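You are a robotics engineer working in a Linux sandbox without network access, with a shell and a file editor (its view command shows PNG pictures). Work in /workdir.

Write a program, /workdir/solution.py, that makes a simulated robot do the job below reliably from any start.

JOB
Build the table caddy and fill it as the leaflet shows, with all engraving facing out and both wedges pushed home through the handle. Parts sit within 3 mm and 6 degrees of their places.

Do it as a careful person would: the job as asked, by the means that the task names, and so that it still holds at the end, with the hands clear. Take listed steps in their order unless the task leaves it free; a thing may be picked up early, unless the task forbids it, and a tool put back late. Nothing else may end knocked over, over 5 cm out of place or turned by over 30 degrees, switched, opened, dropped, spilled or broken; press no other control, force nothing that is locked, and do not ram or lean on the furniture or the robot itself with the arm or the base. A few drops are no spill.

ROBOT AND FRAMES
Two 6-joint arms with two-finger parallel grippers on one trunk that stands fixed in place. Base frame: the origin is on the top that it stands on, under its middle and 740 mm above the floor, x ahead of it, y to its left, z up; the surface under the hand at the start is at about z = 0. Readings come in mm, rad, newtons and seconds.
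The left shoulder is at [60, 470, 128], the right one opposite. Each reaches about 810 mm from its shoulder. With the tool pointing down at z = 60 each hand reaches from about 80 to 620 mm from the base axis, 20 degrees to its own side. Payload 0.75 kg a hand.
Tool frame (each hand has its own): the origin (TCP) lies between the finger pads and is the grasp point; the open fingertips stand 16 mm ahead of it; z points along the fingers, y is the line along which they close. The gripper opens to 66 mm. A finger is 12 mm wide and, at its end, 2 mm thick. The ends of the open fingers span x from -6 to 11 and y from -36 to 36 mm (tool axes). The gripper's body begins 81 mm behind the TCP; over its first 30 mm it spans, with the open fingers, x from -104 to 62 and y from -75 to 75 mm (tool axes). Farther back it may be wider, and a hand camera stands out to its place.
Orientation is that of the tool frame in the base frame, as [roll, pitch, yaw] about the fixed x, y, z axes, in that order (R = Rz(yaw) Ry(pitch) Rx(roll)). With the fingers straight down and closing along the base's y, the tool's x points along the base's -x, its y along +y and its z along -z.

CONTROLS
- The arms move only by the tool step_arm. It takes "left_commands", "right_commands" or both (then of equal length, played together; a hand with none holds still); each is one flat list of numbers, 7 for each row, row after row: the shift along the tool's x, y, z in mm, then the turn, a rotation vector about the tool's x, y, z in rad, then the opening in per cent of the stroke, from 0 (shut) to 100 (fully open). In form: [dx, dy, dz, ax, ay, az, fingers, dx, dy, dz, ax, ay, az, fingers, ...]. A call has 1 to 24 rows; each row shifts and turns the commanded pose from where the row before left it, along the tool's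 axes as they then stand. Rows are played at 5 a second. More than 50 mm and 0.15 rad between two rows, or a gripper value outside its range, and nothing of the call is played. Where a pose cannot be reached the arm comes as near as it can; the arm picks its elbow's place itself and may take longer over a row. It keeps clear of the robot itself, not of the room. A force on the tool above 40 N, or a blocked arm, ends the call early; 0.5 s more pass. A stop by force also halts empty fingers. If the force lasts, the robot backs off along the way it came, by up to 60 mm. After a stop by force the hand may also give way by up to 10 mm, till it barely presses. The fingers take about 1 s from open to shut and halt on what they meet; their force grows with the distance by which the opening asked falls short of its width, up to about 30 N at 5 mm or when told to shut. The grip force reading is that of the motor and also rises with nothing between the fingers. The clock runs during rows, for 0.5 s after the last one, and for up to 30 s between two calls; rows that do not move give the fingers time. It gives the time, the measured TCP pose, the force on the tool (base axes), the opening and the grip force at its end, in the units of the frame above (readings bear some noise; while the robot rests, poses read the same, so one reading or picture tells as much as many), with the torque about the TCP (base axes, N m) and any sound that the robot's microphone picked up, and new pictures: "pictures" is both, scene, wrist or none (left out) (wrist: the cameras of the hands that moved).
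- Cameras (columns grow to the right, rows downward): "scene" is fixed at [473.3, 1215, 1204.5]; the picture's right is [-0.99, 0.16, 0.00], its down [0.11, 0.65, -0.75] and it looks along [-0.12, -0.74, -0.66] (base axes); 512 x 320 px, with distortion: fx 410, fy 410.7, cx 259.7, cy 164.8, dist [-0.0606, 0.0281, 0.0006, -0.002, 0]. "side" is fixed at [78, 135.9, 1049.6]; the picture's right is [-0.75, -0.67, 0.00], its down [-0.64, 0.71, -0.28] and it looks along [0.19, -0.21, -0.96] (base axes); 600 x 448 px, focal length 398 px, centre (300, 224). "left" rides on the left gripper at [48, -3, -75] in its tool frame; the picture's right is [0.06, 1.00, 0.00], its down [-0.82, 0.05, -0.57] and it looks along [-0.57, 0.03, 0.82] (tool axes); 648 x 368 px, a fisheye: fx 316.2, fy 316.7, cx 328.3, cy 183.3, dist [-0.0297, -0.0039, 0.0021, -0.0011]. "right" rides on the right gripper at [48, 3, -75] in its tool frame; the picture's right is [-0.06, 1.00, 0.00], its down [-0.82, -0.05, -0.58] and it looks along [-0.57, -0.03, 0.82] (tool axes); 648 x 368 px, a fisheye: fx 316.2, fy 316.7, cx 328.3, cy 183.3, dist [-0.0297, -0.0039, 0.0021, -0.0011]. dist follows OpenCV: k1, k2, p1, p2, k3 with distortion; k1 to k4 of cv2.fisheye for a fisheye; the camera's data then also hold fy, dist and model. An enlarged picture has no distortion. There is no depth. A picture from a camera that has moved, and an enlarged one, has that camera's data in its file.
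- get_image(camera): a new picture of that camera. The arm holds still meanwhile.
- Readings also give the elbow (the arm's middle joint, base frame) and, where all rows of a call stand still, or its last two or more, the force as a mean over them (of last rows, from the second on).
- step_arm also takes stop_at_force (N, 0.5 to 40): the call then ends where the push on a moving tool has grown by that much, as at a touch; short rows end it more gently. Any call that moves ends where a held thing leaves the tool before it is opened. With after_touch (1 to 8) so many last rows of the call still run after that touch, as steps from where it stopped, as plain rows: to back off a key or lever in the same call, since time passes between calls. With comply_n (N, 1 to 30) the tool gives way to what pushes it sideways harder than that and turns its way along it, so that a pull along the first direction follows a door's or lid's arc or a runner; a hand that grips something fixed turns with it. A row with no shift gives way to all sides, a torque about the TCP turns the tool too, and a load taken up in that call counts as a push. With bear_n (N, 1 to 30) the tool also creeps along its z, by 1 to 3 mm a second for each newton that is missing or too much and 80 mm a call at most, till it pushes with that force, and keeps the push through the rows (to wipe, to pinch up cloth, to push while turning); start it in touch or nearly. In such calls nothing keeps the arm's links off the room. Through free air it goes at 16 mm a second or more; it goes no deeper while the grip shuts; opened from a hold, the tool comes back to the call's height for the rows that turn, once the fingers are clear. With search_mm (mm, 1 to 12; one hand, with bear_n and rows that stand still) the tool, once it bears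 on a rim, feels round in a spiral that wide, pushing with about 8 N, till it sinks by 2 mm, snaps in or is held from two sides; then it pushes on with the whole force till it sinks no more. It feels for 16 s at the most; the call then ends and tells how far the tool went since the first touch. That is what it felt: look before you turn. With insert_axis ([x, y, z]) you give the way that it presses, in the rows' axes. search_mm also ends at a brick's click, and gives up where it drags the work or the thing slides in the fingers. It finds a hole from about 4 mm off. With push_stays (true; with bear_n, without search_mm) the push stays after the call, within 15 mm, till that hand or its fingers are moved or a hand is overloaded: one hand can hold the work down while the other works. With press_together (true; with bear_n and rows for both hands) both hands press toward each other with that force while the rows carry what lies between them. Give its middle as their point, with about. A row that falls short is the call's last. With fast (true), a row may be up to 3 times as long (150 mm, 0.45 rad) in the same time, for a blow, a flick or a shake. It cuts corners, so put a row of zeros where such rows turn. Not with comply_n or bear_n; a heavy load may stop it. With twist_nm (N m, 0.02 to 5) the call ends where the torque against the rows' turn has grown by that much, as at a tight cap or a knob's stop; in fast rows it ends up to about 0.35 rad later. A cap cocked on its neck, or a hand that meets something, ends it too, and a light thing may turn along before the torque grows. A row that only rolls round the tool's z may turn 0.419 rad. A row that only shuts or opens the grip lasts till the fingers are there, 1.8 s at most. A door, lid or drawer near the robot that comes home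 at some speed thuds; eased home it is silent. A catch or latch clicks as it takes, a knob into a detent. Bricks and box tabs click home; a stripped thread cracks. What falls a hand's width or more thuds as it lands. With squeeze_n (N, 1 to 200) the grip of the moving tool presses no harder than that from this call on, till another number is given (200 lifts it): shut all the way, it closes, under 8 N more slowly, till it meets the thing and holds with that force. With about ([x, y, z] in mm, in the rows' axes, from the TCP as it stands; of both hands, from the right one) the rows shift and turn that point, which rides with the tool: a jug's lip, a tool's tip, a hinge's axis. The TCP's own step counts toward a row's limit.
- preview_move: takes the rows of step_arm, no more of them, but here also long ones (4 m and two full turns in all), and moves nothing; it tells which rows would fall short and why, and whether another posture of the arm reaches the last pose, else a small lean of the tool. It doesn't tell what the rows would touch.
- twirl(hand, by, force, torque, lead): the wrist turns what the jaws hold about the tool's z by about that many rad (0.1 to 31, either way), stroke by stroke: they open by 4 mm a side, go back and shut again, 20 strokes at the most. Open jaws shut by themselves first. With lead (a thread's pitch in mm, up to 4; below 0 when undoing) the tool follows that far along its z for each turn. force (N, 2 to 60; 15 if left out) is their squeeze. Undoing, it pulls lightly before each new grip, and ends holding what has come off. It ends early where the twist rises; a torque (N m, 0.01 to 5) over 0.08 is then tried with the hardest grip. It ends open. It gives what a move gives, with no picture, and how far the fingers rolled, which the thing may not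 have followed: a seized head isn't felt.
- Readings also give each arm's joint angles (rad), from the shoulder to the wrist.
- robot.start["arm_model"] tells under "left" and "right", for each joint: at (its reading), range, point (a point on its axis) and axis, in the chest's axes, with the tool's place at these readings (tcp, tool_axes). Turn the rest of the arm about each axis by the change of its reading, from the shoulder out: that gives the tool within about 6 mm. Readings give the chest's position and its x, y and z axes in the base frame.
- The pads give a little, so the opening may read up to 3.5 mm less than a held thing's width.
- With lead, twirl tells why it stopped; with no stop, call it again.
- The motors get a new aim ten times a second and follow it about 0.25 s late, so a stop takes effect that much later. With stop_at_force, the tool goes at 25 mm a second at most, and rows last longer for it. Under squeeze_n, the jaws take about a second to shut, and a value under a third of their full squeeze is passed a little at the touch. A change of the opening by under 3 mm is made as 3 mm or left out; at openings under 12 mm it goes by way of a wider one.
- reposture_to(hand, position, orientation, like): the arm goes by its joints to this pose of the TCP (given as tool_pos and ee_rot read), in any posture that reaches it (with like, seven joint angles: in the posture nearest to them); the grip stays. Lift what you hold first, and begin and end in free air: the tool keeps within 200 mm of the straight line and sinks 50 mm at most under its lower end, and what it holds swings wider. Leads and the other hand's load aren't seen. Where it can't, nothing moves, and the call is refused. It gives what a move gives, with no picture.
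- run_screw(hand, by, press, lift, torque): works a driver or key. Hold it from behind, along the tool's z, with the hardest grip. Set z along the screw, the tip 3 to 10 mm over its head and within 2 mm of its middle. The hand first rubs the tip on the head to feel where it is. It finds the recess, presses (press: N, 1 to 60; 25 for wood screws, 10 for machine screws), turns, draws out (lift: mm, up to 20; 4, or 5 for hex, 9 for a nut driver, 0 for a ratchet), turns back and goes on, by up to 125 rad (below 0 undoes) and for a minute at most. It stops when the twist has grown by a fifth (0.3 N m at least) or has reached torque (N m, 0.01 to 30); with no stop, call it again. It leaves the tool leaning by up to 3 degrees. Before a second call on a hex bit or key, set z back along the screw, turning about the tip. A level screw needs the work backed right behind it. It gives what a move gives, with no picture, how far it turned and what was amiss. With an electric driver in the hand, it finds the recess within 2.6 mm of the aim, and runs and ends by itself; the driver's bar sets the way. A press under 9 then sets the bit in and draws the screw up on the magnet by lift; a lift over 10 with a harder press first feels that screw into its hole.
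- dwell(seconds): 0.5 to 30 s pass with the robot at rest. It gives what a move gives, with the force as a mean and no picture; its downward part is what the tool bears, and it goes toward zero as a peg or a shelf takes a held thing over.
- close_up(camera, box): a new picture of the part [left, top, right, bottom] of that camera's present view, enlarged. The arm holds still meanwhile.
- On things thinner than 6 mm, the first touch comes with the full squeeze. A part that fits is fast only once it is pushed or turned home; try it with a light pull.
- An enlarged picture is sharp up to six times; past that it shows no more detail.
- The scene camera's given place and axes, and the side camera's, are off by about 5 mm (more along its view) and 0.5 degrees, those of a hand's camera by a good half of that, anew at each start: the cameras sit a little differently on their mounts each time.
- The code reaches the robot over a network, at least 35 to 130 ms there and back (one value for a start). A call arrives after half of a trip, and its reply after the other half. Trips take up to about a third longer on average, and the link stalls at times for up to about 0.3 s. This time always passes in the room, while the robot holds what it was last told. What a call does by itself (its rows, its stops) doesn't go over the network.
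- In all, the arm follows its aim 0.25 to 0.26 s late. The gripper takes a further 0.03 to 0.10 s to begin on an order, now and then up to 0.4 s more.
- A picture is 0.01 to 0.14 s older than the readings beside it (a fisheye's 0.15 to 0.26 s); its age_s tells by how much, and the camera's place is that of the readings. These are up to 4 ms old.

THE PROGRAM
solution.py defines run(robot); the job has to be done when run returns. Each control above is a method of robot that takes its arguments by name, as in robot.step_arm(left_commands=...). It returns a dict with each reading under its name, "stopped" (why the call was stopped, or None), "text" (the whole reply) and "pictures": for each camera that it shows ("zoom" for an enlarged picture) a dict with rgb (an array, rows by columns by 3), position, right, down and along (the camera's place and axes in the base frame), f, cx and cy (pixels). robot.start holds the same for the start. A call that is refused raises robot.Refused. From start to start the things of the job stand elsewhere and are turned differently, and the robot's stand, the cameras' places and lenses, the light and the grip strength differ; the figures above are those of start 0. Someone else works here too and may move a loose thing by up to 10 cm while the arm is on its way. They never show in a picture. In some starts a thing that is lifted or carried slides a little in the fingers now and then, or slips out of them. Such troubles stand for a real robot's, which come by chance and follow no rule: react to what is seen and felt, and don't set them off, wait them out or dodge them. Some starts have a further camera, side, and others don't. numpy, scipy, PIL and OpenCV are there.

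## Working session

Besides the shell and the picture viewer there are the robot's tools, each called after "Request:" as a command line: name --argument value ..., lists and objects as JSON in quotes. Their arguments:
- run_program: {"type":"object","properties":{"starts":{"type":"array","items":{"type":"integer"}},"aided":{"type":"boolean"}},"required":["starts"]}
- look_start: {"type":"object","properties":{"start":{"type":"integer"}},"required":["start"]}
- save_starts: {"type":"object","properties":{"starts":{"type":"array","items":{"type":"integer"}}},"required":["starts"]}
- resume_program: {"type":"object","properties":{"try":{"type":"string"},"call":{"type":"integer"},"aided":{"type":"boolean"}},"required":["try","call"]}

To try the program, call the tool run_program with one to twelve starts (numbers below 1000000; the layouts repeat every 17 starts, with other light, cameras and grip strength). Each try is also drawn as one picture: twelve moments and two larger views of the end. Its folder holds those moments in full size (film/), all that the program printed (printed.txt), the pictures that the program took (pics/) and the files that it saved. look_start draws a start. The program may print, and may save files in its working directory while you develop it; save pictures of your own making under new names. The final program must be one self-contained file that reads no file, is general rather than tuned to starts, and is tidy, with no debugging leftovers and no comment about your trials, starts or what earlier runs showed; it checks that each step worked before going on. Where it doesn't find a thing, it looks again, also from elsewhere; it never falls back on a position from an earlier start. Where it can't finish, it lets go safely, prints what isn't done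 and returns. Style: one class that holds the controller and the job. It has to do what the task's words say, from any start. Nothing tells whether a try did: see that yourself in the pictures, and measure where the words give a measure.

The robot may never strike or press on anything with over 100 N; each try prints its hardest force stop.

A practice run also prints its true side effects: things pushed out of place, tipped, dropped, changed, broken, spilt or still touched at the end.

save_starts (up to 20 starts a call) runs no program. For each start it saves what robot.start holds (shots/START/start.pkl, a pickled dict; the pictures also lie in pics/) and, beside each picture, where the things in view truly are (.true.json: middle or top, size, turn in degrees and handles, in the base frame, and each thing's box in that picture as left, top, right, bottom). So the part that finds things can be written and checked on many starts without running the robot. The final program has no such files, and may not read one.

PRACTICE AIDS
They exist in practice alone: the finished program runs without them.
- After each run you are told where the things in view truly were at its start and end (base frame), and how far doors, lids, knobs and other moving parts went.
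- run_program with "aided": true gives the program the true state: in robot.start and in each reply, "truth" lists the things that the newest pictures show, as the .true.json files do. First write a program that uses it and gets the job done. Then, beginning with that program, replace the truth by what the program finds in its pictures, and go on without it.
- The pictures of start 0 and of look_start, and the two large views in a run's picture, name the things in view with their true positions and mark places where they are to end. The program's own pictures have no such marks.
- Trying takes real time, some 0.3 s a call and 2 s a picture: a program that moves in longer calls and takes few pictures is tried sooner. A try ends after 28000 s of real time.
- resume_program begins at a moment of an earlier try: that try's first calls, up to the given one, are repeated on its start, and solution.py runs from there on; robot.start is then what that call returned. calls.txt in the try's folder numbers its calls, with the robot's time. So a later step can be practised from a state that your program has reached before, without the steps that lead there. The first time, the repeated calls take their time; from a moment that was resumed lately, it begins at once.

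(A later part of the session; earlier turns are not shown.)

```bash
cd /workdir && cat src/b2_models.py; cat ed.py; cat dev_pull.py; cat aid.py
```

```text
def turned(*profile):
    """A round thing standing on its origin, from (radius, bottom, top) sections. It is searched for from its x."""
    height = profile[-1][2]
    radius, levels = profile[0][0], np.linspace(0.1, 0.85, 4) * profile[0][2]
    solids = [column(*section) for section in profile]
    return Record(flat=False, profile=profile, radius=radius, middle=np.array([0, 0, height / 2]), solids=solids,
                  points=np.vstack([s.points for s in solids]), thick=0.0,
                  covered=np.vstack([lattice([0], [-0.6 * radius, 0.6 * radius], levels), [(0.7 * radius, 0, 4)] * 2]),
                  beside=np.vstack([lattice([0], [-radius - 8, radius + 8], levels), (radius + 2, 0, -7)]))


def round_edges(shape, eye):
    """The outline of a round thing as the eye sees it, in the form of plate_edges."""
    bearing, away = np.arctan2(eye[1], eye[0]), np.hypot(eye[0], eye[1])
    edges = []
    for (radius, bottom, top), kind in zip(shape.profile, (BODY, CAP)):
        half = np.arccos(min(radius / away, 1))
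        for angle in (bearing - half, bearing + half) if half > 0.5 else ():
            out = np.array([np.cos(angle), np.sin(angle), 0])
            edges += [(*radius * out + z * Z, *Z, *out, kind) for z in np.arange(bottom + 4, top - 2, 2.5)]
        rim, z, end = (radius - 0.6, bottom + 0.7, -Z) if kind == BODY else (radius - 0.1, top - 1, Z)
        for angle in np.arange(47) * 2 * np.pi / 47:
            out = np.array([np.cos(angle), np.sin(angle), 0])
            if (eye - z * Z) @ end > 0 or eye @ out > max(radius + 4, away / 2.2):
                edges.append((*rim * out + z * Z, *np.cross(Z, out), *out + end, kind))
    edges = np.reshape(edges, (-1, 10))
    return edges[:, :3], edges[:, 3:6], edges[:, 6:9], edges[:, 9].astype(int)


def fixture(solids, covered=(), beside=()):
    """A thing to keep off. It is found by the points that it covers, and those just beside it."""
    return Record(flat=False, profile=None, solids=solids, middle=np.zeros(3), covered=np.array(covered),
                  beside=np.array(beside))


BOTTLE = turned((21, 0, 102), (18, 104, 121.5), (6, 121.5, 146))
SHAKER = turned((17, 0, 72), (16, 72, 85), (11, 85, 88))
SHAKER_CAP = Record(profile=SHAKER.profile, covered=lattice([-6, 6], [-8, 0, 8], [86]),
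                    beside=lattice([0], [-6, 6], [25, 45]))
DISPENSER = turned((12.6, 0, 72), (13.3, 72, 86.5))
SHAPES = {
    "base": BASE, "handle": HANDLE, "first end wall": END_WALL, "second end wall": END_WALL,
    "far long wall": LONG_WALL, "near long wall": LONG_WALL, "deck": DECK,
    "first wedge": WEDGE, "second wedge": WEDGE, "plaque": PLAQUE,
    "salt": SHAKER, "pepper": SHAKER, "toothpicks": DISPENSER, "ketchup": BOTTLE, "mustard": BOTTLE,
    "racks": fixture([block(-128, 128, -85, 85, -20, 8),
                      *(block(x - 12, x + 12, -85, 85, 0, 24) for x in range(-110, 111, 55)),
                      block(70, 120, -370, -160, -20, 8), block(83, 107, -370, -160, 0, 24),
                      block(-92, 22, -576, -564, 0, 19), block(-92, 22, -506, -494, 0, 19)],
                     [*lattice([-118, -83, 0, 83, 118], [-68, -60, 60, 68], [8]),
                      *lattice([82, 108], [-360, -310, -240, -170], [8])],
                     [*lattice([-83, -28, 28, 83], [-90, 90], [0]), *lattice([-142], [-50, 0, 50], [0]),
                      *lattice([60], [-360, -310, -240, -170], [0]), *lattice([95], [-382, -148], [0])]),
    "walls": fixture([block(380, 900, -1500, 900, 0, 900, step=4000),
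                      block(-900, 900, -1500, -875, 0, 900, step=4000)]),
    "leaflet": fixture([solid([*corners(-98, 98, -211, 211, 0, 0), *corners(0, 0, -211, 211, 268, 268)])],
                       [*lattice([-94], np.linspace(-202, 202, 9), [10]), *lattice([-80], [-202, 202], [50])],
                       [*lattice([-106], np.linspace(-202, 202, 9), [0]), *lattice([-94, -80], [-222, 222], [0])]),
}
MAST = [column(50, 0, 80),
        solid([*corners(-50, 28, -30, 30, 80, 80), *corners(-260, -140, -30, 30, 800, 800)], 20)]
TABLE = [(np.eye(4), [block(-2000, 2000, -2000, 2000, -100, 0, step=4000)])]
STAND = [(np.eye(4), MAST)] + [(shift(*SHOULDER[hand][:2]), [column(100, 0, 40)]) for hand in HANDS]
UNEXPLORED = {"table": block(-2000, 2000, -2000, 2000, -900, 150, step=4000),
              "back": block(480, 2000, -350, 350, 0, 900, step=4000),
              "side": block(-2000, 2000, -2000, -570, 0, 900, step=4000)}
CONDIMENTS = ("salt", "pepper", "toothpicks", "ketchup", "mustard")
TINTS = {"salt": (0.5, 0, 0.5), "pepper": (-0.4, -0.4, -0.2), "toothpicks": (-1.2, 2, -0.8), "ketchup": (1, -1, 0),
         "mustard": (0, 1, -1)}

# Bounds on log(red / green), log(green / blue) and log(green), each less the table's.
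WOOD = ((0.03, 0.33, -9), (0.6, 0.95, 9))
COLOURS = {"salt": ((0.07, 0.06, -0.6), (0.32, 0.38, 9)), "pepper": ((-0.1, -0.1, -9), (0.35, 0.45, -0.85)),
           "toothpicks": ((-9, 0.2, -9), (-0.22, 9, 9)), "ketchup": ((0.75, -9, -9), (9, 9, 9)),
           "mustard": ((0.08, 0.95, -9), (0.7, 9, 9)), "leaflet": ((0.07, 0.06, 0), (0.3, 0.35, 9))}
WEDGES = ("second wedge", "first wedge")
ORDER = ("handle", "first end wall", "second end wall", "near long wall", "far long wall", "deck", *WEDGES,
         *CONDIMENTS, "plaque")

# Where each part stands in the racks, and where the leaflet has it on the base.
IN_RACK = {name: shift(x, y, z) @ turn("z", -90) @ UPRIGHT for name, (x, y, z) in {
    "handle": (110, 0, 16), "first end wall": (-110, 0, 16), "second end wall": (-55, 0, 16),
    "far long wall": (0, 0, 16), "near long wall": (55, 0, 16),
    "first wedge": (95, -345, 8), "second wedge": (95, -280, 8), "plaque": (95, -195, 8)}.items()}
SPARE_SLOT = shift(55, 20, 8) @ turn("z", -90) @ UPRIGHT
TOP = shift(z=BASE_THICK / 2)
ON_BASE = {
    "base": np.eye(4),
    "handle": TOP @ UPRIGHT,
    "first end wall": TOP @ shift(x=-96) @ turn("z", 90) @ UPRIGHT,
    "second end wall": TOP @ shift(x=96) @ turn("z", 90) @ UPRIGHT,
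    "far long wall": TOP @ shift(y=56) @ turn("z", 180) @ UPRIGHT,
    "near long wall": TOP @ shift(y=-56) @ UPRIGHT,
    "deck": TOP @ shift(z=WALL + THICK / 2),
    "first wedge": TOP @ shift(-24, -THICK / 2, WALL + THICK) @ turn("z", 90) @ UPRIGHT,
    "second wedge": TOP @ shift(24, -THICK / 2, WALL + THICK) @ turn("z", 90) @ UPRIGHT,
    "salt": TOP @ shift(-66, -28), "pepper": TOP @ shift(66, -28), "toothpicks": TOP @ shift(0, 37),
    "ketchup": TOP @ shift(-66, 28.5), "mustard": TOP @ shift(66, 28.5),
    "plaque": TOP @ shift(y=-47) @ UPRIGHT,
}
SITE = shift(226, 8, BASE_TOP - BASE_THICK / 2) @ turn("z", 180)
WORK_SPACE = block(-160, 160, -110, 110, -5, 200)
ENGRAVED = {"far long wall": (45, 15, 38), "near long wall": (45, 15, 38), "plaque": (18, 45, 100)}


def half_turned(shape, T):
    """A pose half a turn round: a plate's in its own plane, and anything else's about the vertical."""
    pivot, axis = (shape.covered.mean(0), T[:3, 2]) if shape.flat else (shape.middle, Z)
    return shift(*apply(T, pivot)) @ pose(rot(np.pi * axis) @ T[:3, :3]) @ shift(*-pivot)


def stances(name):
    """The ways that a thing may rest on the table."""
    shape = SHAPES[name]
    if shape.profile:
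        return [np.eye(4), shift(z=shape.radius) @ turn("y", 90) @ shift(*-shape.middle)]
    return [shift(z={"base": SITE[2, 3], "deck": 22}.get(name, 0))]


# ---------------------------------------------------------------- how the things are handled

def grasps(choices, clear, width=THICK, room=18, squeeze=200, press=0.0, brush=0.0):
    """Grasps, from pairs of a cost and a tool pose in the thing's frame.

    The fingers open by `room` more than the width, and are off the thing `clear` further back. Before they shut
    they go `press` deeper, or else as far as what the thing lies on. They may `brush` what is near by so much.
    """
    return [Record(cost=cost, pose=T @ shift(-PAD), held=T @ shift(-PAD), clear=clear, width=width,
                   opening=min(width + room, STROKE), squeeze=squeeze, press=press, brush=brush) for cost, T in choices]


def askew(grasp, angles):
    """A grasp that comes in turned about the fingertips. The thing turns into line as they shut."""
    tips = shift(PAD, 0, TIP - 6)
    return Record(**dict(vars(grasp), pose=grasp.held @ tips @ pose(rot(angles)) @ inv(tips),
                         cost=grasp.cost + 1 + 6 * np.linalg.norm(angles)))


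def bolder(grasp):
    """A grasp in which the fingers may nudge what is near."""
    return Record(**dict(vars(grasp), brush=grasp.brush + 4, cost=grasp.cost + 12))


def face_pinches(places, y, tilts, clear, cost=0.0, brush=0.0, room=18):
    """Grasps of a plate's faces with the fingertips at x, y. They come from its top, or tilted from there."""
    return grasps([(cost + abs(tilt - tilts[0]) / 10,
                    shift(x, y) @ turn("z", tilt) @ UPRIGHT @ turn("z", roll) @ shift(z=-TIP))
                   for x in places for tilt in tilts for roll in (0, 180)], clear, room=room, brush=brush)


def rim_pinches(shape):
    """Grasps of a plate's faces from all round it."""
    depth, found = min((shape.high - shape.low).min() / 3.6, 16), []
    for point, normal in zip(shape.points[1::5], shape.normals[1::5]):
        tip = point - depth * normal
        if inside(shape, tip[:2]) > 3.5 and ((shape.points - point) @ normal).max() < 9:
            found += face_pinches(tip[:1], tip[1], heading(normal) - np.array([90, 60, 120]), depth + 14,
                                  np.linalg.norm(tip - shape.middle) / 60, 1.5)
    return found


def edge_pinches(places, width, bearing=0, flips=(0, 180), leans=(0, 15, -15, 30, -30, 45, -45)):
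    """Grasps of two opposite edges of a lying plate. They close along its y, turned by the bearing."""
    return grasps([(abs(lean) / 10 + abs(x) / 60, shift(x, y) @ turn("z", bearing + roll) @ turn("x", flip)
                    @ shift(z=0.3 + abs(lean) / 10) @ turn("y", lean) @ DOWN @ shift(z=-TIP))
                   for x, y in places for flip in flips for lean in leans for roll in (0, 180)],
                  8, width, 12, press=4.5, brush=2.5)


def presses(shape, T, random):
    """Some ways to press the fingertips on a thing that lies or leans at T."""
    choices = []
    for spin, lean in zip(random.uniform(0, 360, 300), random.normal(0, 25, 300)):
        if shape.flat:
            spot = random.choice(shape.covered)
            top = shift(*spot) @ turn("x", 180 * (T[2, 2] < 0)) @ turn("z", spin) @ shift(z=THICK / 2)
            cost = np.linalg.norm(spot - shape.covered.mean(0)) / 6 - min(inside(shape, spot[:2]), 7)
        else:
            top = (shift(*0.8 * shape.middle) @ turn("z", heading(T[2, :3])) @ turn("y", 90)
                   @ turn("z", 180 * (spin > 180)) @ shift(z=0.87 * shape.radius))
            cost = 0
        choices.append((cost + abs(lean) / 15, top @ turn("y", lean) @ DOWN @ shift(z=-TIP)))
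    return grasps(sorted(choices, key=lambda choice: choice[0]), 8, (4 if shape.flat else shape.radius) - 10, 10)


def apart(first, second):
    """The room between two grippers that hold one thing, while either of them comes or goes."""
    return min(distances(empty_gripper(first.opening).planes, apply(
        shift(z=a) @ inv(first.held) @ second.held @ shift(z=-b), empty_gripper(second.opening).points)).min()
        for a, b in ((0, 0), (0, 30), (30, 0)))


def passable(choices, others):
    """The grasps that leave room for a second hand in one of some other grasps."""
    places = np.reshape([other.held[:3, 3] for other in others], (-1, 3))
    return [grasp for grasp in choices if any(apart(grasp, others[k]) > 6 for k in np.argsort(
        -np.linalg.norm(places - grasp.held[:3, 3], axis=1))[:20])]


def gate(level, corner=(0, 0), edge=0.0, tilt=0.0, inset=0.0, play=0.6, sides=(1, -1, 1, -1)):
    """An opening that a part meets at a level short of its place, with an edge of some length.

    The part is tilted for a corner to lead. That corner is set in by `inset`, dipped by `depth`, and slid to
    the opening's end, which lies at most `play` beyond. It is deeper than `drop` once all the edge is in.
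    The sides tell which corner leads in each attempt, with 0 for neither.
    """
    slope = edge * np.sin(tilt * DEG)
    return Record(level=level, corner=np.array([*corner, 0.0]), tilt=tilt, inset=inset, play=play, sides=sides,
                  depth=np.clip(0.8 * slope, 0.3, 4), drop=max(slope + 0.6, 2.2))


def handling(hand, host, choices, feet, gates, views, twins=(), back=Y, aside=(0, 0, 0), rescues=(), give=0):
    """How a part is handled: in one of some grasps, or first in one of the rescues if it has fallen.

    The host is the part that guides it in, and `back` is its own axis along which it would come out. The views
    are bearings and tilts to watch it from, and the twins are the turns that leave it looking the same. It has
    room to swerve towards `aside`, in its own frame, on its way in. A part that leans beside its place can
    `give` way to the fingers by so much.
    """
    return Record(hand=hand, host=host, grasps=choices, feet=np.array(feet, float), gates=gates, views=views,
                  twins=[np.eye(4), *twins], back=back, aside=np.array(aside), rescues=rescues, give=give)


def condiment_handling(shape, height):
    spins = [turn("z", angle) for angle in range(0, 360, 20)]
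    choices = [(abs(tilt) / 10, shift(z=height) @ spin @ turn("y", tilt) @ DOWN)
               for tilt in (0, 8, -8, 16, -16, 30, -30, 45, -45, 60, -60) for spin in spins]
    sides = [(abs(lean) / 10 + abs(rise) / 10, shift(z=0.42 * height + rise) @ spin @ turn("y", lean + tilt) @ DOWN
              @ shift(z=7 - TIP)) for rise in (0, 14, -14, 28, -26) for lean in (0, 25, -25, 45, -45)
             for tilt in (90, -90) for spin in spins]
    return handling("right", "deck", grasps(choices, 34, 2 * shape.radius, 24, 15), [(0, 0, 0)],
                    [gate(WALL + THICK)], [(-140, 50), (-50, 50)], spins[1:], Z,
                    rescues=grasps(sides, shape.radius + 12, 2 * shape.radius, 12, 15, brush=2.5))


def end_wall_handling(views, aside):
    return handling("left", "base", face_pinches([-20, 20], 30, LEANS, 30), both(44, -8),
                    [gate(8, (44, -8), 18, 6.5, 1.8)], views, FLIP, aside=aside,
                    rescues=rim_pinches(END_WALL) + edge_pinches([(x, 25) for x in (-53, -18, 0, 18, 53)], WALL))


def long_wall_handling(views):
    gates = [gate(WALL, (92.45, 0), 185, 3.5, 3, 1.5), gate(8, (67, -8), 24, 2, 0.7, sides=(0, 0, 1, 0, -1))]
    edges = edge_pinches([(x, 25) for x in (-80, -34, -17, 0, 17, 34, 80)], WALL)
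    return handling("left", "base", face_pinches([0], 38, LEANS, 16), both(67, -8), gates, views, aside=-Z,
                    rescues=rim_pinches(LONG_WALL) + edges, give=9)


def both(x, y, z=0):
    return np.array([(-x, y, z), (x, y, z)])


LEANS = (0, 10, -10, 20, -20, 30, -30, 40, -40)
FLIP = [turn("y", 180)]
BASE_GRASPS = grasps([(0, shift(x, y) @ turn("z", roll) @ DOWN @ shift(z=-TIP))
                      for x in (-55, 55) for y in (-63.2, 63.2) for roll in (0, 180)], 9, 7, 5.5)
HANDLING = {name: how for names, how in [
    (["base"], handling("left", None, BASE_GRASPS, both(0, 0), [], [])),
    (["handle"], handling(
        "left", "base", face_pinches([0], 105, LEANS, 24), both(67, -8), [gate(8, (67, -8), 24, 6.5, 1.8)],
        [(60, 55), (145, 55)], FLIP, rescues=rim_pinches(HANDLE) + edge_pinches([(-80, 25), (80, 25)], WALL)
        + edge_pinches([(0, 116.2)], 17.7))),
    (["first end wall"], end_wall_handling([(150, 55), (120, 50)], -Z)),
    (["second end wall"], end_wall_handling([(120, 50), (60, 55)], Z)),
    (["far long wall"], long_wall_handling([(60, 55), (145, 55)])),
    (["near long wall"], long_wall_handling([(100, 25), (150, 35)])),
    (["deck"], handling(
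        "right", "handle", edge_pinches([(0, 58.2)], 15.5, 0, [0], [0]), both(40, 0, -THICK / 2),
        [gate(125 - WALL)], [(-120, 55), (-35, 55)], back=Z, rescues=rim_pinches(DECK)
        + edge_pinches([(0, 58.2), (-66, 58.3), (66, 58.3)], 15.4) + edge_pinches(both(66, -56)[:, :2], 19.8))),
    (WEDGES, handling(
        "left", "handle", face_pinches([-7], 24, (45, 50, 40, 55), 18, room=11), [(20, 0, 0), (0, 13, 0)],
        [gate(20)], [(175, 45), (150, 35)], back=-X, aside=Y, rescues=face_pinches([11], 6, (-90, -120, -150), 22)
        + rim_pinches(WEDGE) + edge_pinches([(13, 6)], 12) + edge_pinches([(-8, 20), (-8, 26)], 16, 90))),
    (["plaque"], handling(
        "left", "deck", face_pinches([0], 88, LEANS, 28), both(27.5, 0),
        [gate(WALL + THICK, (27.5, 0), 55, 4, 1.8, 1.0)], [(120, 35), (165, 45)],
        rescues=rim_pinches(PLAQUE) + edge_pinches([(0, y) for y in range(8, 105, 16)], 55, 90))),
    (["salt", "pepper"], condiment_handling(SHAKER, 82)),
    (["toothpicks"], condiment_handling(DISPENSER, 82)),
    (["ketchup", "mustard"], condiment_handling(BOTTLE, 93)),
] for name in names}


def spread(*values):
    """Three lengths in mm and three angles in degrees."""
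    return np.array(values) * [1, 1, 1, DEG, DEG, DEG]


PLAY = spread(0.5, 0.5, 0.5, 0.12, 0.12, 0.12)
SIGHT = spread(0.06, 0.06, 0.8, 0.25, 0.25, 0.04)
TRUST = np.array([1.0, 0.7, 0.3, 0.5, 0.4])
LEVERS = np.array([550, 550, 400, 220, 220, 110])
RUN_UP = np.array([1.0, -1.8, -1.5, -1.4, 1.4, 1.6]) * DEG
PARKED = {hand: shift(330, 380 * side, 300) @ turn("z", -20 * side) @ DOWN for hand, side in zip(HANDS, (1, -1))}
SCANS = {"base": [(215, -100), (220, 0)], "left": [(330, 245), (430, 120), (330, 20)],
         "right": [(200, -120), (400, -100), (520, -230), (570, -400), (420, -520), (220, -520), (250, -410),
                   (330, -300)]}
MARGIN, ARM_MARGIN = 20.0, 10.0


def sub(path, old, new, count=1):
    path='/workdir/'+path
    s=open(path).read(); assert old in s, (path, old); open(path,'w').write(s.replace(old,new) if count==0 else s.replace(old,new,count))
def between(path, first, after, new):
    """replace from the text `first` up to (not including) the text `after`"""
    path='/workdir/'+path
    s=open(path).read(); a=s.index(first); b=s.index(after,a) if after else len(s); open(path,'w').write(s[:a]+new+s[b:])
A,B,M,C,D,E,F='src/a_geometry.py src/b_shapes.py src/b2_models.py src/c_pictures.py src/d_estimate.py src/e_motion.py src/f_handling.py'.split()
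G,H='src/g_finding.py','src/h_job.py'
import sys,re
sys.path.insert(0,'/workdir')
from aid import *
class Puller(Aid):
    """practice: draws a wedge out again, and forgets that it did"""
    def pull(s,far):
        name=WEDGES[s.dice.integers(2)]; d=s.dice.uniform(4,far); how=HANDLING[name]
        s.locate(name); s.park('right')
        _,g,tw=s.choose_grasp('left',name,how.grasps,s.where(name),None)
        if not g: return s.log('no pull')
        try:
            s.seize('left',name,g,tw); T=s.seat(name)@shift(-d)
            s.slide('left',s.tool_for(name,T),4,2)
            if d>26:
                T=T@shift(0,0,s.dice.uniform(-4,4))@turn('y',s.dice.uniform(-20,20)); s.slide('left',s.tool_for(name,T),4,2)
            s.leave(name,'base'); s.park('left')
        except RuntimeError as e:
            s.log('pull failed',e); s.recover()
        s.log('NOTE PULL',name,round(d)); s.put(name,ON_BASE[name],spread(.3,.3,.3,.3,.3,.3),'base')
        for w in WEDGES: s.tries[w]=min(s.tries[w],2)
        s.mark(f'pulled{s.robot.calls}')
    def install(s,name):
        if name=='plaque' and 'plaque' in s.stages: s.stages.remove(name); s.pull(21)
        super().install(name)
        if name in s.stages: s.stages.remove(name); s.pull(42)
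def run(robot):
    j=Puller(robot); j.dice=np.random.default_rng(int(abs(robot.start['left_tool_pos'][0])*10))
    j.stages={'mustard','plaque'}
    j.guarded(j.do_job)
from dev import *
class Aid(Dev):
    NAMES={'ketchup bottle':'ketchup','mustard bottle':'mustard','salt shaker':'salt','pepper shaker':'pepper','toothpick dispenser':'toothpicks'}
    def search(s,name,wrong):
        t=time.process_time(); r=super().search(name,wrong); s.log('SEARCH',name,round(r[0],2),apply(r[1],SHAPES[name].middle).round(),round(heading(r[1][:3,0])),'up' if r[1][2,2]>.5 else 'lying',len(s.scans),f'{time.process_time()-t:.1f}s'); return r
    def confirm(s,name,T,hand=None):
        ok=super().confirm(name,T,hand); T=s.where(name); s.log('CONFIRM',name,bool(ok),apply(T,SHAPES[name].middle).round(1),round(heading(T[:3,0]),1),'tilt',round(np.degrees(np.arccos(np.clip(T[2,2],-1,1))),1)); return ok
    def orient(s,view,name):
        t=s.things[name]; a=t.lead; r=super().orient(view,name); s.log('ORIENT',name,view.n,round(r,2),'diff',round(t.lead-a,3),'kept' if s.things[name] is t else 'TURNED'); return r
    def both_ways(s,view,name):
        r=super().both_ways(view,name); s.log('WAYS',name,view.n,np.round(r,3),s.things[name].parent); return r
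    def scan(s,*a,**k):
        n=len(s.scans); super().scan(*a,**k)
        if len(s.scans)>n: s.scans[-1].n=s.n; s.log('scan',s.n,a)
    def truth(s,*names):
        for t in s.robot.last.get('truth',[]):
            if any(n in t['name'] for n in names): s.log('   truth',t['name'],t['centre'],t['yaw'],t['tilt'])
    def run_in(s,hand,goal,back):
        super().run_in(hand,goal,back)
        T=s.where(hand); s.log('   run',hand,'err',T[:3,3]-goal[:3,3],np.degrees(rotvec(T[:3,:3]@goal[:3,:3].T)),'q',np.degrees(arm_joints(hand,T)-arm_joints(hand,goal)),'F',s.reply[hand+'_wrist_force'])
    def miss(s,*a):
        m=super().miss(*a); s.log('      miss',round(m,2)); return m
    def rel(s,name,place=None):
        s.log(name,'vs place',deg(gap(ON_BASE[name] if place is None else place,s.relative(name,'base'))).round(1))
    def enter(s,name,seat,gate,side,aside,look):
        ok=super().enter(name,seat,gate,side,aside,look); s.log('ENTER',name,gate.level,gate.tilt*side,ok,s.offset(name,seat(gate.level)).ravel().round(1),'F',s.reply[s.things[name].parent+'_wrist_force']); return ok
    def sink(s,name,seat,level,look):
        ok=super().sink(name,seat,level,look); s.log('SINK',name,level,ok,s.offset(name,seat(level)).ravel().round(1),'F',s.reply[s.things[name].parent+'_wrist_force'],'base',xyz(s.where('base'))[[0,1,5]].round()); return ok
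    def choose_grasp(s,hand,name,choices,here,goal,ignore=()):
        t=time.process_time(); r=super().choose_grasp(hand,name,choices,here,goal,ignore)
        if r[1] is None: s.log('GRASP none',hand,name,len(choices),f'{time.process_time()-t:.1f}s'); return r
        ends=[T@r[1].pose for T in (here,None if goal is None else goal@inv(r[2])) if T is not None]
        s.log('GRASP',hand,name,round(r[0],1),'w',r[1].width,'at',apply(r[1].pose,[PAD,0,TIP]).round(),'skew',np.degrees(gap(r[1].held,r[1].pose)[3:]).round(),'q',*[np.degrees(arm_joints(hand,A)).round() for A in ends],'z',*[A[:3,2] for A in ends],f'{time.process_time()-t:.1f}s')
        return r
    def seize(s,hand,name,*a):
        super().seize(hand,name,*a); s.log('SEIZED',hand,name,'opening',s.reply[hand+'_opening'])
    def meeting(s,name,choices):
        t=time.process_time(); g,T=super().meeting(name,choices); s.log('MEET',name,len(choices),apply(g.pose,[PAD,0,TIP]).round(),xyz(T).round(),f'{time.process_time()-t:.1f}s'); return g,T
    def search_fallen(s,name,last,wrong):
        t=time.process_time(); r=super().search_fallen(name,last,wrong); s.log('FALLEN',name,round(r[0],2),apply(r[1],SHAPES[name].middle).round(),'n',r[1][:3,2],'x',r[1][:3,0],len(s.scans),f'{time.process_time()-t:.1f}s')
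        pickle.dump((s.memory(),name,last,wrong,[c.n for c in s.scans]),open(f'fallen_{s.n:03d}.pkl','wb')); return r
    def drag(s,name):
        a=apply(s.where(name),SHAPES[name].middle); t=time.process_time(); ok=super().drag(name); s.log('DRAG',name,ok,a.round(),'->',apply(s.where(name),SHAPES[name].middle).round(),f'{time.process_time()-t:.1f}s'); return ok
    def play(s,hand,aims,rest=0,**o):
        super().play(hand,aims,rest,**o)
        if 'bear_n' in o: s.log('   bore',hand,(s.read[hand]-s.aim[hand])[:3,3].round(1),'F',s.reply[hand+'_wrist_force'],'tip',apply(s.where(hand),[PAD,0,TIP]).round(1))
    def approach(s,hand,name,g):
        s.log('approach',hand,name,apply(s.where(name)@g.pose,[PAD,0,TIP]).round(),'z',(s.where(name)@g.pose)[:3,2],'y',(s.where(name)@g.pose)[:3,1]); super().approach(hand,name,g)
    def rescue(s,name,goal):
        super().rescue(name,goal); s.log('RESCUED',name)
    def watch(s,hand,points,*a,**k):
        ok=super().watch(hand,points,*a,**k); d=points.mean(0)-s.where(hand+' camera')[:3,3]
        s.log('watch',hand,[round(float(x)) for x in a[:4]],ok,'got',round(heading(d)),round(np.degrees(np.arccos(-unit(d)[2]))),round(np.linalg.norm(d))); return ok
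    def realign(s,hand):
        a=s.read[hand]; super().realign(hand); s.log('realign',hand,round(span(a,s.read[hand]),1),hand in s.adrift)
    def face(s,view,name):
        ink=super().face(view,name); s.log('INK',name,view.n,round(ink,3))
    def check(s,name,swing):
        ok=super().check(name,swing); s.log('CHECK',name,swing,ok,apply(s.where(name),SHAPES[name].middle).round(1),'n',s.where(name)[:3,2]); return ok
    def at_home(s,name,limit):
        ok=super().at_home(name,limit); s.rel(name); s.log('HOME' if ok else 'NOTE not home',name); return ok
    def pick(s,hand,name,*a):
        super().pick(hand,name,*a); s.mark('held_'+name.replace(' ','_'))
    def install(s,name):
        super().install(name); s.mark(name.replace(' ','_'))
    def survey(s):
        super().survey(); s.calib(); s.mark('surveyed')
    def put_aside(s,name,depth=0):
        s.log('NOTE aside',name); super().put_aside(name,depth)
    def slide_base(s):
        ok=super().slide_base(); s.log('BASE',ok,xyz(s.where('base'))[[0,1,5]].round())
        if ok: s.mark('based')
        return ok
    def persist(s,name,step):
        def logged(f):
            def g(*a):
                try: return f(*a)
                except Exception as e:
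                    if not getattr(e,'noted',0):
                        e.noted=1; s.log('NOTE',e,'|',type(e).__name__,' '.join(f.name for f in traceback.extract_tb(e.__traceback__)[1:])); s.mark(f'trouble{s.robot.calls}')
                        if not isinstance(e,RuntimeError): s.log(traceback.format_exc())
                    raise
            return g
        if not hasattr(type(s),'wrapped'):
            type(s).wrapped=1
            for m in ('locate','recover'): setattr(type(s),m,logged(getattr(type(s),m)))
        super().persist(name,logged(step))
    def guarded(s,f):
        try: f()
        except Exception: s.log(traceback.format_exc())
        s.log('cpu',round(time.process_time()))

class Dropper(Aid):
    """practice: lets each listed thing fall once while it is carried"""
    TRUE={'first':'','second':'','end wall':'end wall','long wall':'engraved','handle':'handle','deck':'deck','wedge':'wedge','plaque':'plaque','salt':'salt','pepper':'pepper','toothpicks':'toothpick','ketchup':'ketchup','mustard':'mustard'}
    def arm_drops(s,names,seed):
        s.drops=set(names); s.dice=np.random.default_rng(seed); s.cut=None
    def set_in(s,name,entered=False):
        if name in getattr(s,'drops',()):
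            s.drops.discard(name); s.tries[name]=7; s.cut=(name,min(s.dice.uniform(0.05,1.2),1.0))
        super().set_in(name,entered)
    def play(s,hand,aims,rest=0,**o):
        if getattr(s,'cut',None) and s.carried(hand) and len(aims)>2:
            (name,f),s.cut=s.cut,None; k=max(int(f*len(aims)),2)
            super().play(hand,aims[:k-1],0 if f<1 else 3)
            s.opening[hand]=min(s.grasp[hand].width+9,66)
            try: super().play(hand,aims[k-1:k+1],2)
            except RuntimeError: pass
            s.opening[hand]=0; s.reply[hand+'_opening']=0
            s.dropped=name; s.log('NOTE DROP',name,round(f,2),xyz(s.where(name)).round())
            raise RuntimeError('dropped')
        super().play(hand,aims,rest,**o)
    def snap(s,hand,points=None):
        v=super().snap(hand,points)
        if getattr(s,'dropped',None) and points is None:
            key=[w for k,w in s.TRUE.items() if w and k in s.dropped]
            s.truth(*key)
        return v
    def rescue(s,name,goal):
        s.dropped=None; return super().rescue(name,goal)
    def install(s,name):
        if ORDER.index(name)>s.stop_after: raise RuntimeError('enough')
        try: super().install(name)
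        except RuntimeError as e:
            s.log('NOTE FAILED',name,e); raise
    stop_after=99
    def rack_plaque(s):
        if s.stop_after>5: super().rack_plaque()
def find_mark(robot,pattern):
    import glob
    for f in sorted(glob.glob('/workdir/runs/'+pattern)):
        d=pickle.load(open(f,'rb'))
        if abs(d['reply']['time']-robot.start['time'])<0.3 and np.allclose(d['reply']['left_tool_pos'],robot.start['left_tool_pos'],atol=2): return f
def go_on(j,names):
    try:
        for name in names:
            if name==WEDGES[0] and span(j.relative('plaque','racks'),SPARE_SLOT)>30: j.rack_plaque()
            j.install(name)
    except RuntimeError as e: j.log('NOTE FAILED',e); print('failed',e)
    j.recover(); j.park('left'); j.park('right')
```

```bash
cd /workdir && sed -n 244,270p src/d_estimate.py; cat dev.py | head -80; cat dev_res2.py; cat lg.py; python3 lg.py 070 'NOTE|HOME|vs place' | grep -n '' | head -0; grep -n 'NOTE\|HOME\|vs place' runs/070_start152/log.txt | head -70
```

```text
    def match(self, view, names, rough=False):
        """Takes in what a picture shows of some things. Gives how well it shows them, and notes those missing."""
        names = [name for name in dict.fromkeys(names) if name in self.things]
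        fit = self.fit(view, names, rough)
        for name in sorted(fit.share, key=lambda n: (self.things[n].parent not in (None, *HANDS), -fit.count[n])):
            if fit.share.get(name, 1) < 0.78 and fit.count[name] > 25:
                before = self.cov.copy()
                self.unsettle(name)
                again = self.fit(view, names, True)
                if again.share.get(name, 0) > max(fit.share[name] + 0.12, 0.6) and again.found > fit.found:
                    fit, rough = again, True
                else:
                    self.cov = before
        self.missing = {name for name, share in fit.share.items() if share < 0.45 and fit.count[name] > 60}
        while min(fit.share.values(), default=1) < 0.55:
            names.remove(min(fit.share, key=fit.share.get))
            fit = self.fit(view, names, rough)
        self.state, self.cov, self.missing = fit.state, fit.cov, self.missing - set(fit.share)
        return fit.share

    def outline(self, *names):
        """Points all round some things."""
        return np.vstack([apply(self.where(name), s.points) for name in names for s in SHAPES[name].solids])

import sys,os,pickle,time,traceback,copy
sys.path.insert(0,'/workdir')
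from job import *
import job
np.set_printoptions(precision=2,suppress=True,linewidth=170)
def deg(g): return np.r_[g[:3],np.degrees(g[3:])]
def xyz(T): return np.r_[T[:3,3],Rotation.from_matrix(T[:3,:3]).as_euler('xyz',degrees=True)]
class Spy:
    def __init__(s,r): s.r=r; s.start=r.start; s.Refused=r.Refused; s.calls=0; s.last=None
    def __getattr__(s,n):
        def call(**k): s.calls+=1; s.last=getattr(s.r,n)(**k); return s.last
        return call
class Dev(CaddyJob):
    def __init__(s,robot,resume=None):
        robot=Spy(robot); s.n=0; s.logf=open('log.txt','w'); os.makedirs('views',exist_ok=True)
        if resume:
            s.restore(resume); s.robot=robot; s.troubles=(RuntimeError,ValueError,robot.Refused); robot.calls=getattr(s,'calls',0); s.take(robot.start)
        else: super().__init__(robot)
    def accept(s,f): s.state,s.cov=f.state,f.cov
    def log(s,*a): print(f"[{s.reply['time']:.0f}]",*a,file=s.logf,flush=True)
    def memory(s):
        if s.robot is not None: s.calls=s.robot.calls
        d={k:v for k,v in s.__dict__.items() if k not in('robot','logf','views','scans','troubles')}
        d['reply']={k:v for k,v in s.reply.items() if k!='pictures'}
        d['things']={n:Record(**{**t.__dict__,'shape':None if t.shape is SHAPES.get(n) else t.shape}) for n,t in s.things.items()}
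        return d
    def restore(s,d):
        if isinstance(d,str): d=pickle.load(open(d,'rb'))
        if isinstance(d,tuple): d=d[0]
        s.anchor={}; s.scans=[]; s.unexplored={}; s.snags=[]; s.doubted=[]; s.tries=dict.fromkeys(HANDLING,0); s.unsteady={*IN_RACK,'deck'}; s.__dict__.update(copy.deepcopy(d))
        for g in s.grasp.values(): g.__dict__.setdefault('held',g.pose)
        for n,t in s.things.items(): t.shape=t.shape or SHAPES.get(n); t.__dict__.setdefault('lead',0.03)
    def mark(s,tag):
        s.calls=s.robot.calls
        pickle.dump(s.memory(),open(f'mark_{tag}.pkl','wb')); s.log('MARK',tag,'call',s.calls)
    def take(s,reply):
        super().take(reply)
        if reply.get('stopped') or 'short' in reply.get('text',''): s.log('STOP',reply['stopped'],[l for l in reply['text'].split('\n') if not l.startswith(('left_','right_','chest','time'))])
    def snap(s,hand,points=None):
        v=super().snap(hand,points); s.n+=1; v.n=s.n
        pic=list(s.robot.last['pictures'].values())[0]
        pickle.dump((s.memory(),pic,hand),open(f'views/{s.n:03d}.pkl','wb')); return v
    def fit(s,view,names,rough=False):
        t=time.process_time(); f=super().fit(view,names,rough)
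        s.log('fit',view.n,view.hand,'rough' if rough else '',{n:(round(float(v),2),f.count[n]) for n,v in f.share.items()},f'{time.process_time()-t:.2f}s')
        if s.robot is not None: cv2.imwrite(f'views/{view.n:03d}.jpg',s.draw(view,names,f.state))
        return f
    def draw(s,view,names,state=None,scale=1):
        state=s.state if state is None else state
        im=np.ascontiguousarray(view.rgb[...,::-1].clip(0,255).astype(np.uint8))
        if scale!=1: im=cv2.resize(im,None,fx=scale,fy=scale,interpolation=cv2.INTER_CUBIC)
        cam=s.where(view.hand+' camera',state)
        for n,(P,T,N,K) in s.visible_edges(view,names,state).items():
            p=(project(view,apply(inv(cam)@s.where(n,state),P))+0.5)*scale-0.5
            for q,k in zip(p,K): cv2.circle(im,tuple(np.round(q*16).astype(int).tolist()),12,[(0,0,255),(255,0,255),(0,255,0),(255,255,0),(255,128,0)][k],-1,cv2.LINE_AA,4)
        cv2.putText(im,f'{view.n} {view.hand} t{s.reply["time"]:.0f}',(3,14),0,0.5,(0,255,255),1)
        return im
    def calib(s):
        for h in HANDS:
            e=s.state[s.slots[h]]; s.log(h,'off',np.degrees(e[:6]),'flex',np.degrees(e[7:11]),'mount',deg(s.state[s.slots[h+' camera']]),'+-',np.sqrt(np.diag(s.cov)[s.slots[h+' camera']])[:3],'play',deg(s.state[s.slots[h+' play']]))
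def load(run,n):
    """offline: the job's memory and the view as they were at picture n"""
    d,pic,hand=pickle.load(open(f'/workdir/runs/{run}/views/{n:03d}.pkl','rb'))
    j=Dev.__new__(Dev); j.restore(d); j.robot=None; j.logf=sys.stdout
    v=make_view(pic,hand); v.n=n; return j,v
import sys,re
sys.path.insert(0,'/workdir')
from aid import *
def run(robot):
    f=find_mark(robot,'0[5-9]*/mark_*.pkl')
    j=Aid(robot,f); j.log('resumed',f)
    left=[n for n in ORDER if not (j.things[n].parent=='base' and span(j.relative(n,'base'),ON_BASE[n])<(12 if n not in CONDIMENTS else 999))]
    left=left[:int(open('/workdir/res_n').read())]
    j.guarded(lambda: (j.recover(),go_on(j,left)))
# lg.py RUN [pattern] : condensed log
import sys,re
pat=sys.argv[2] if len(sys.argv)>2 else 'ENTER|SINK|STOP|Error|vs place|File'
import glob
for f in sorted(glob.glob(f'/workdir/runs/{sys.argv[1]}*/log.txt')):
    print('==',f.split('/')[-2])
    for l in open(f):
        if re.search(pat,l): print(re.sub(r' +',' ',l.rstrip())[:230])
126:[177] NOTE aside pepper
158:[231] NOTE aside mustard
267:[429] handle vs place [ 0.3 -0.3  0.3 -0.2 -0.   0.1]
268:[429] HOME handle
316:[502] first end wall vs place [ 0.1  0.   0.   0.1 -0.1 -0.1]
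317:[502] HOME first end wall
382:[598] second end wall vs place [ 0.2  0.2  0.2 -0.   0.2 -0. ]
383:[598] HOME second end wall
485:[724] near long wall vs place [-0.   0.  -0.6  0.4  0.1  0.1]
486:[724] HOME near long wall
559:[845] far long wall vs place [ 0.  -0.1  0.1  0.2 -0.  -0.1]
560:[845] HOME far long wall
621:[955] deck vs place [-0.3 -1.2  2.6 -0.   1.7  0.5]
622:[955] NOTE not home deck
633:[980] deck vs place [-0.3 -1.2  2.6 -0.   1.7  0.5]
634:[980] NOTE not home deck
665:[1045] deck vs place [ 0.2  0.5  0.  -0.   0.1  0. ]
666:[1045] HOME deck
799:[1258] second wedge vs place [ 1.3 -0.6 -0.2 -0.4  0.  -0.5]
800:[1258] HOME second wedge
902:[1385] first wedge vs place [ 0.7 -0.7 -0.2 -0.1 -0.2 -0.5]
903:[1385] HOME first wedge
911:[1389] second wedge vs place [ 0.5 -0.4  0.3 -0.1  0.2 -0.4]
912:[1389] HOME second wedge
920:[1393] first wedge vs place [ 0.6 -0.1 -0.2  0.3  0.  -0. ]
921:[1393] HOME first wedge
980:[1506] salt vs place [-2.3  0.7 -0.1 -0.9  1.9  0.5]
981:[1506] HOME salt
1053:[1646] pepper vs place [-0.3  0.4  0.5 -0.3 -0.2  0.3]
1054:[1646] HOME pepper
1124:[1765] toothpicks vs place [-1.   1.6 -1.8  0.6 -0.5  0. ]
1125:[1765] HOME toothpicks
1190:[1878] ketchup vs place [-1.5 -0.4  0.4 -0.4  0.3 -0.3]
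1191:[1878] HOME ketchup
1252:[1990] mustard vs place [-1.1  1.4  0.1 -0.2  0.1  0. ]
1253:[1990] HOME mustard
1270:[2024] NOTE PULL second wedge 17
1278:[2031] second wedge vs place [-9.8 -0.6 -0.2 -0.1 -0.1 -0.4]
1279:[2031] NOTE not home second wedge
1311:[2091] second wedge vs place [ 0.6  0.3 -0.6  0.7 -0.6  0.2]
1312:[2091] HOME second wedge
1321:[2098] first wedge vs place [ 0.7  0.  -0.3  0.6 -0.3  0.2]
1322:[2098] HOME first wedge
1339:[2126] NOTE PULL second wedge 9
1420:[2230] plaque vs place [-0.9  0.5 -0.2 -0.2 -0.  -0.4]
1421:[2230] HOME plaque
1427:[2247] second wedge vs place [-1.4  0.1  0.2 -0.1  0.1 -0.2]
1428:[2247] HOME second wedge
1433:[2250] first wedge vs place [0.7 0.  0.2 0.2 0.1 0.4]
1434:[2250] HOME first wedge
```

```bash
cd /workdir && grep -n 'NOTE\|HOME\|vs place\|ENTER plaque\|SINK plaque' runs/070_start150/log.txt | sed -n 30,110p | cut -c1-200
```

```text
964:[1555] HOME toothpicks
1031:[1683] ketchup vs place [-1.2 -0.6  0.2 -0.1 -0.1  0.2]
1032:[1683] HOME ketchup
1103:[1815] mustard vs place [-1.4 -0.6  0.4 -0.3  0.1  0.4]
1104:[1815] HOME mustard
1121:[1852] NOTE PULL second wedge 41
1253:[2003] second wedge vs place [-0.3 -0.4  0.1 -0.3  0.2 -0.4]
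1254:[2003] HOME second wedge
1263:[2007] first wedge vs place [-1.1 -0.1 -0.3  0.2 -0.2  0.2]
1264:[2007] HOME first wedge
1280:[2036] NOTE PULL first wedge 20
1332:[2102] ENTER plaque 55.6 4 True [-1.3  0.6 -3.6 -1.1  0.5 -7.4] F [2.1, 0.7, 1.4]
1336:[2106] SINK plaque 49.6 True [-1.9  1.3 -3.8 -1.9  1.1 -4.1] F [-2.5, 5.3, -2.0] base [ 219.   15. -176.]
1340:[2115] SINK plaque 0 True [-0.6  0.2  0.2 -0.6  0.3 -0.5] F [0.6, -1.4, 7.4] base [ 219.   14. -176.]
1347:[2131] plaque vs place [ 0.1 -0.2  0.   0.  -0.1 -0.1]
1348:[2131] HOME plaque
1355:[2142] second wedge vs place [-0.6  0.  -0.1 -0.1  0.1 -0.2]
1356:[2142] HOME second wedge
1366:[2148] first wedge vs place [-0. -0.  0.  0.  0. -0.]
1367:[2148] NOTE not home first wedge
1398:[2198] ENTER plaque 16 0.0 True [-1.1 -0.1 -2.  -0.9 -0.1 -2.1] F [-2.9, 3.4, 6.6]
1399:[2201] SINK plaque 10 True [ 2.  -0.4  3.7  2.1 -0.4  3.8] F [-0.6, 1.8, 14.5] base [ 219.   15. -175.]
1400:[2202] SINK plaque 0 False [ 3.6 -0.7 13.7  3.7 -0.7 13.9] F [0.6, 0.5, 18.4] base [ 219.   15. -175.]
1406:[2212] ENTER plaque 16 0.0 True [-1.   1.2 -1.9 -1.   1.2 -2.1] F [-3.1, 3.1, 7.2]
1407:[2214] SINK plaque 10 True [2.2 0.4 3.8 2.1 0.4 3.8] F [0.8, 1.3, 15.2] base [ 219.   15. -175.]
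1408:[2215] SINK plaque 0 False [ 3.5 -0.1 13.4  3.4 -0.1 13.6] F [0.0, 1.5, 18.4] base [ 219.   15. -175.]
1421:[2235] ENTER plaque 16 0.0 True [-0.9  0.6 -2.  -1.   0.6 -2.3] F [-3.2, 3.9, 7.3]
1422:[2238] SINK plaque 10 True [ 1.3 -0.1  3.8  1.2 -0.1  3.6] F [0.5, 0.7, 13.0] base [ 219.   15. -175.]
1423:[2238] SINK plaque 0 False [ 3.4 -0.3 13.5  3.3 -0.3 13.6] F [-0.9, 0.9, 17.6] base [ 219.   15. -175.]
1433:[2252] ENTER plaque 16 0.0 True [-0.4  0.8 -2.2 -0.4  0.8 -2.3] F [-0.2, 1.1, 6.2]
1434:[2255] SINK plaque 10 True [2.  0.7 3.6 2.1 0.7 3.5] F [0.4, 0.7, 13.7] base [ 219.   15. -175.]
1435:[2256] SINK plaque 0 False [ 3.9  0.5 13.3  3.9  0.5 13.5] F [-0.2, 3.6, 17.3] base [ 219.   15. -175.]
1442:[2268] ENTER plaque 16 0.0 True [-1.   0.3 -2.2 -1.1  0.3 -2.5] F [-3.6, 3.4, 6.1]
1443:[2270] SINK plaque 10 True [-0.3 -3.6  3.8 -0.5 -3.6  3.6] F [0.1, 0.2, 13.5] base [ 219.   15. -175.]
1444:[2271] SINK plaque 0 False [ 1.5 -4.1 13.4  1.3 -4.1 13.5] F [0.1, 0.8, 17.4] base [ 219.   15. -175.]
1448:[2276] ENTER plaque 16 0.0 True [-0.2 -0.5 -2.1 -0.4 -0.5 -2.2] F [-3.4, 2.8, 6.0]
1449:[2279] SINK plaque 10 True [-1.3  1.6  3.9 -1.6  1.6  3.7] F [-4.3, 3.7, 13.3] base [ 219.   15. -175.]
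1450:[2280] SINK plaque 0 False [ 1.7  1.2 13.7  1.4  1.2 13.6] F [-3.1, 3.4, 17.2] base [ 219.   15. -175.]
1451:[2282] NOTE the plaque can't be set down | RuntimeError step set_down
1468:[2314] ENTER plaque 16 0.0 True [-1.2  0.7 -2.1 -1.1  0.7 -2.3] F [-3.1, 2.3, 5.5]
1469:[2316] SINK plaque 10 True [1.1 0.5 3.7 1.2 0.5 3.6] F [0.0, 1.2, 12.9] base [ 219.   15. -175.]
1470:[2317] SINK plaque 0 False [ 4.1  0.  13.4  4.1  0.  13.5] F [-0.3, 2.8, 17.6] base [ 219.   15. -175.]
1478:[2328] ENTER plaque 16 0.0 True [-1.5  2.8 -6.  -1.4  2.8 -6.6] F [-1.6, 2.3, -0.2]
1479:[2329] SINK plaque 10 True [-0.3  1.2 -1.2 -0.2  1.2 -1.6] F [1.0, 0.4, 2.5] base [ 219.   15. -175.]
1480:[2333] SINK plaque 0 True [1.9 0.9 2.5 1.9 0.9 2.3] F [1.5, 0.8, 13.1] base [ 219.   15. -175.]
1510:[2393] ENTER plaque 16 0.0 True [-0.8  0.8 -1.8 -0.7  0.8 -1.8] F [-2.5, 2.5, 6.6]
1511:[2395] SINK plaque 10 True [2.6 0.5 4.1 2.7 0.5 4.1] F [0.3, 0.8, 15.8] base [ 219.   15. -175.]
1512:[2396] SINK plaque 0 False [ 4.4  0.1 13.8  4.5  0.1 14. ] F [-0.7, 2.2, 19.6] base [ 219.   15. -175.]
1516:[2402] ENTER plaque 16 0.0 True [ 0.1  0.6 -2.1  0.1  0.6 -2. ] F [-1.1, 2.1, 8.3]
1517:[2404] SINK plaque 10 True [ 1.1  1.1 -3.4  1.2  1.1 -3.4] F [1.0, 0.4, 2.0] base [ 219.   15. -175.]
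1518:[2406] SINK plaque 0 True [ 1.6  0.4 -1.   1.6  0.4 -0.9] F [0.4, 0.4, 1.9] base [ 219.   15. -175.]
1526:[2425] second wedge vs place [-0.8  0.1 -0.1 -0.1  0.3 -0.1]
1527:[2425] HOME second wedge
1537:[2429] first wedge vs place [-11.9   0.2   0.7   0.2   2.    0.1]
1538:[2429] NOTE not home first wedge
1563:[2464] NOTE the first wedge isn't seen over the caddy | RuntimeError step set_in
1787:[2846] NOTE the base isn't found | RuntimeError locate find
1961:[3160] NOTE the base isn't found | RuntimeError locate find
2140:[3489] NOTE the base isn't found | RuntimeError locate find
2317:[3816] NOTE the base isn't found | RuntimeError locate find
2492:[4123] NOTE the base isn't found | RuntimeError locate find
2665:[4482] NOTE the base isn't found | RuntimeError locate find
2842:[4800] NOTE the base isn't found | RuntimeError locate find
3017:[5120] NOTE the base isn't found | RuntimeError locate find
3191:[5458] NOTE the base isn't found | RuntimeError locate find
```

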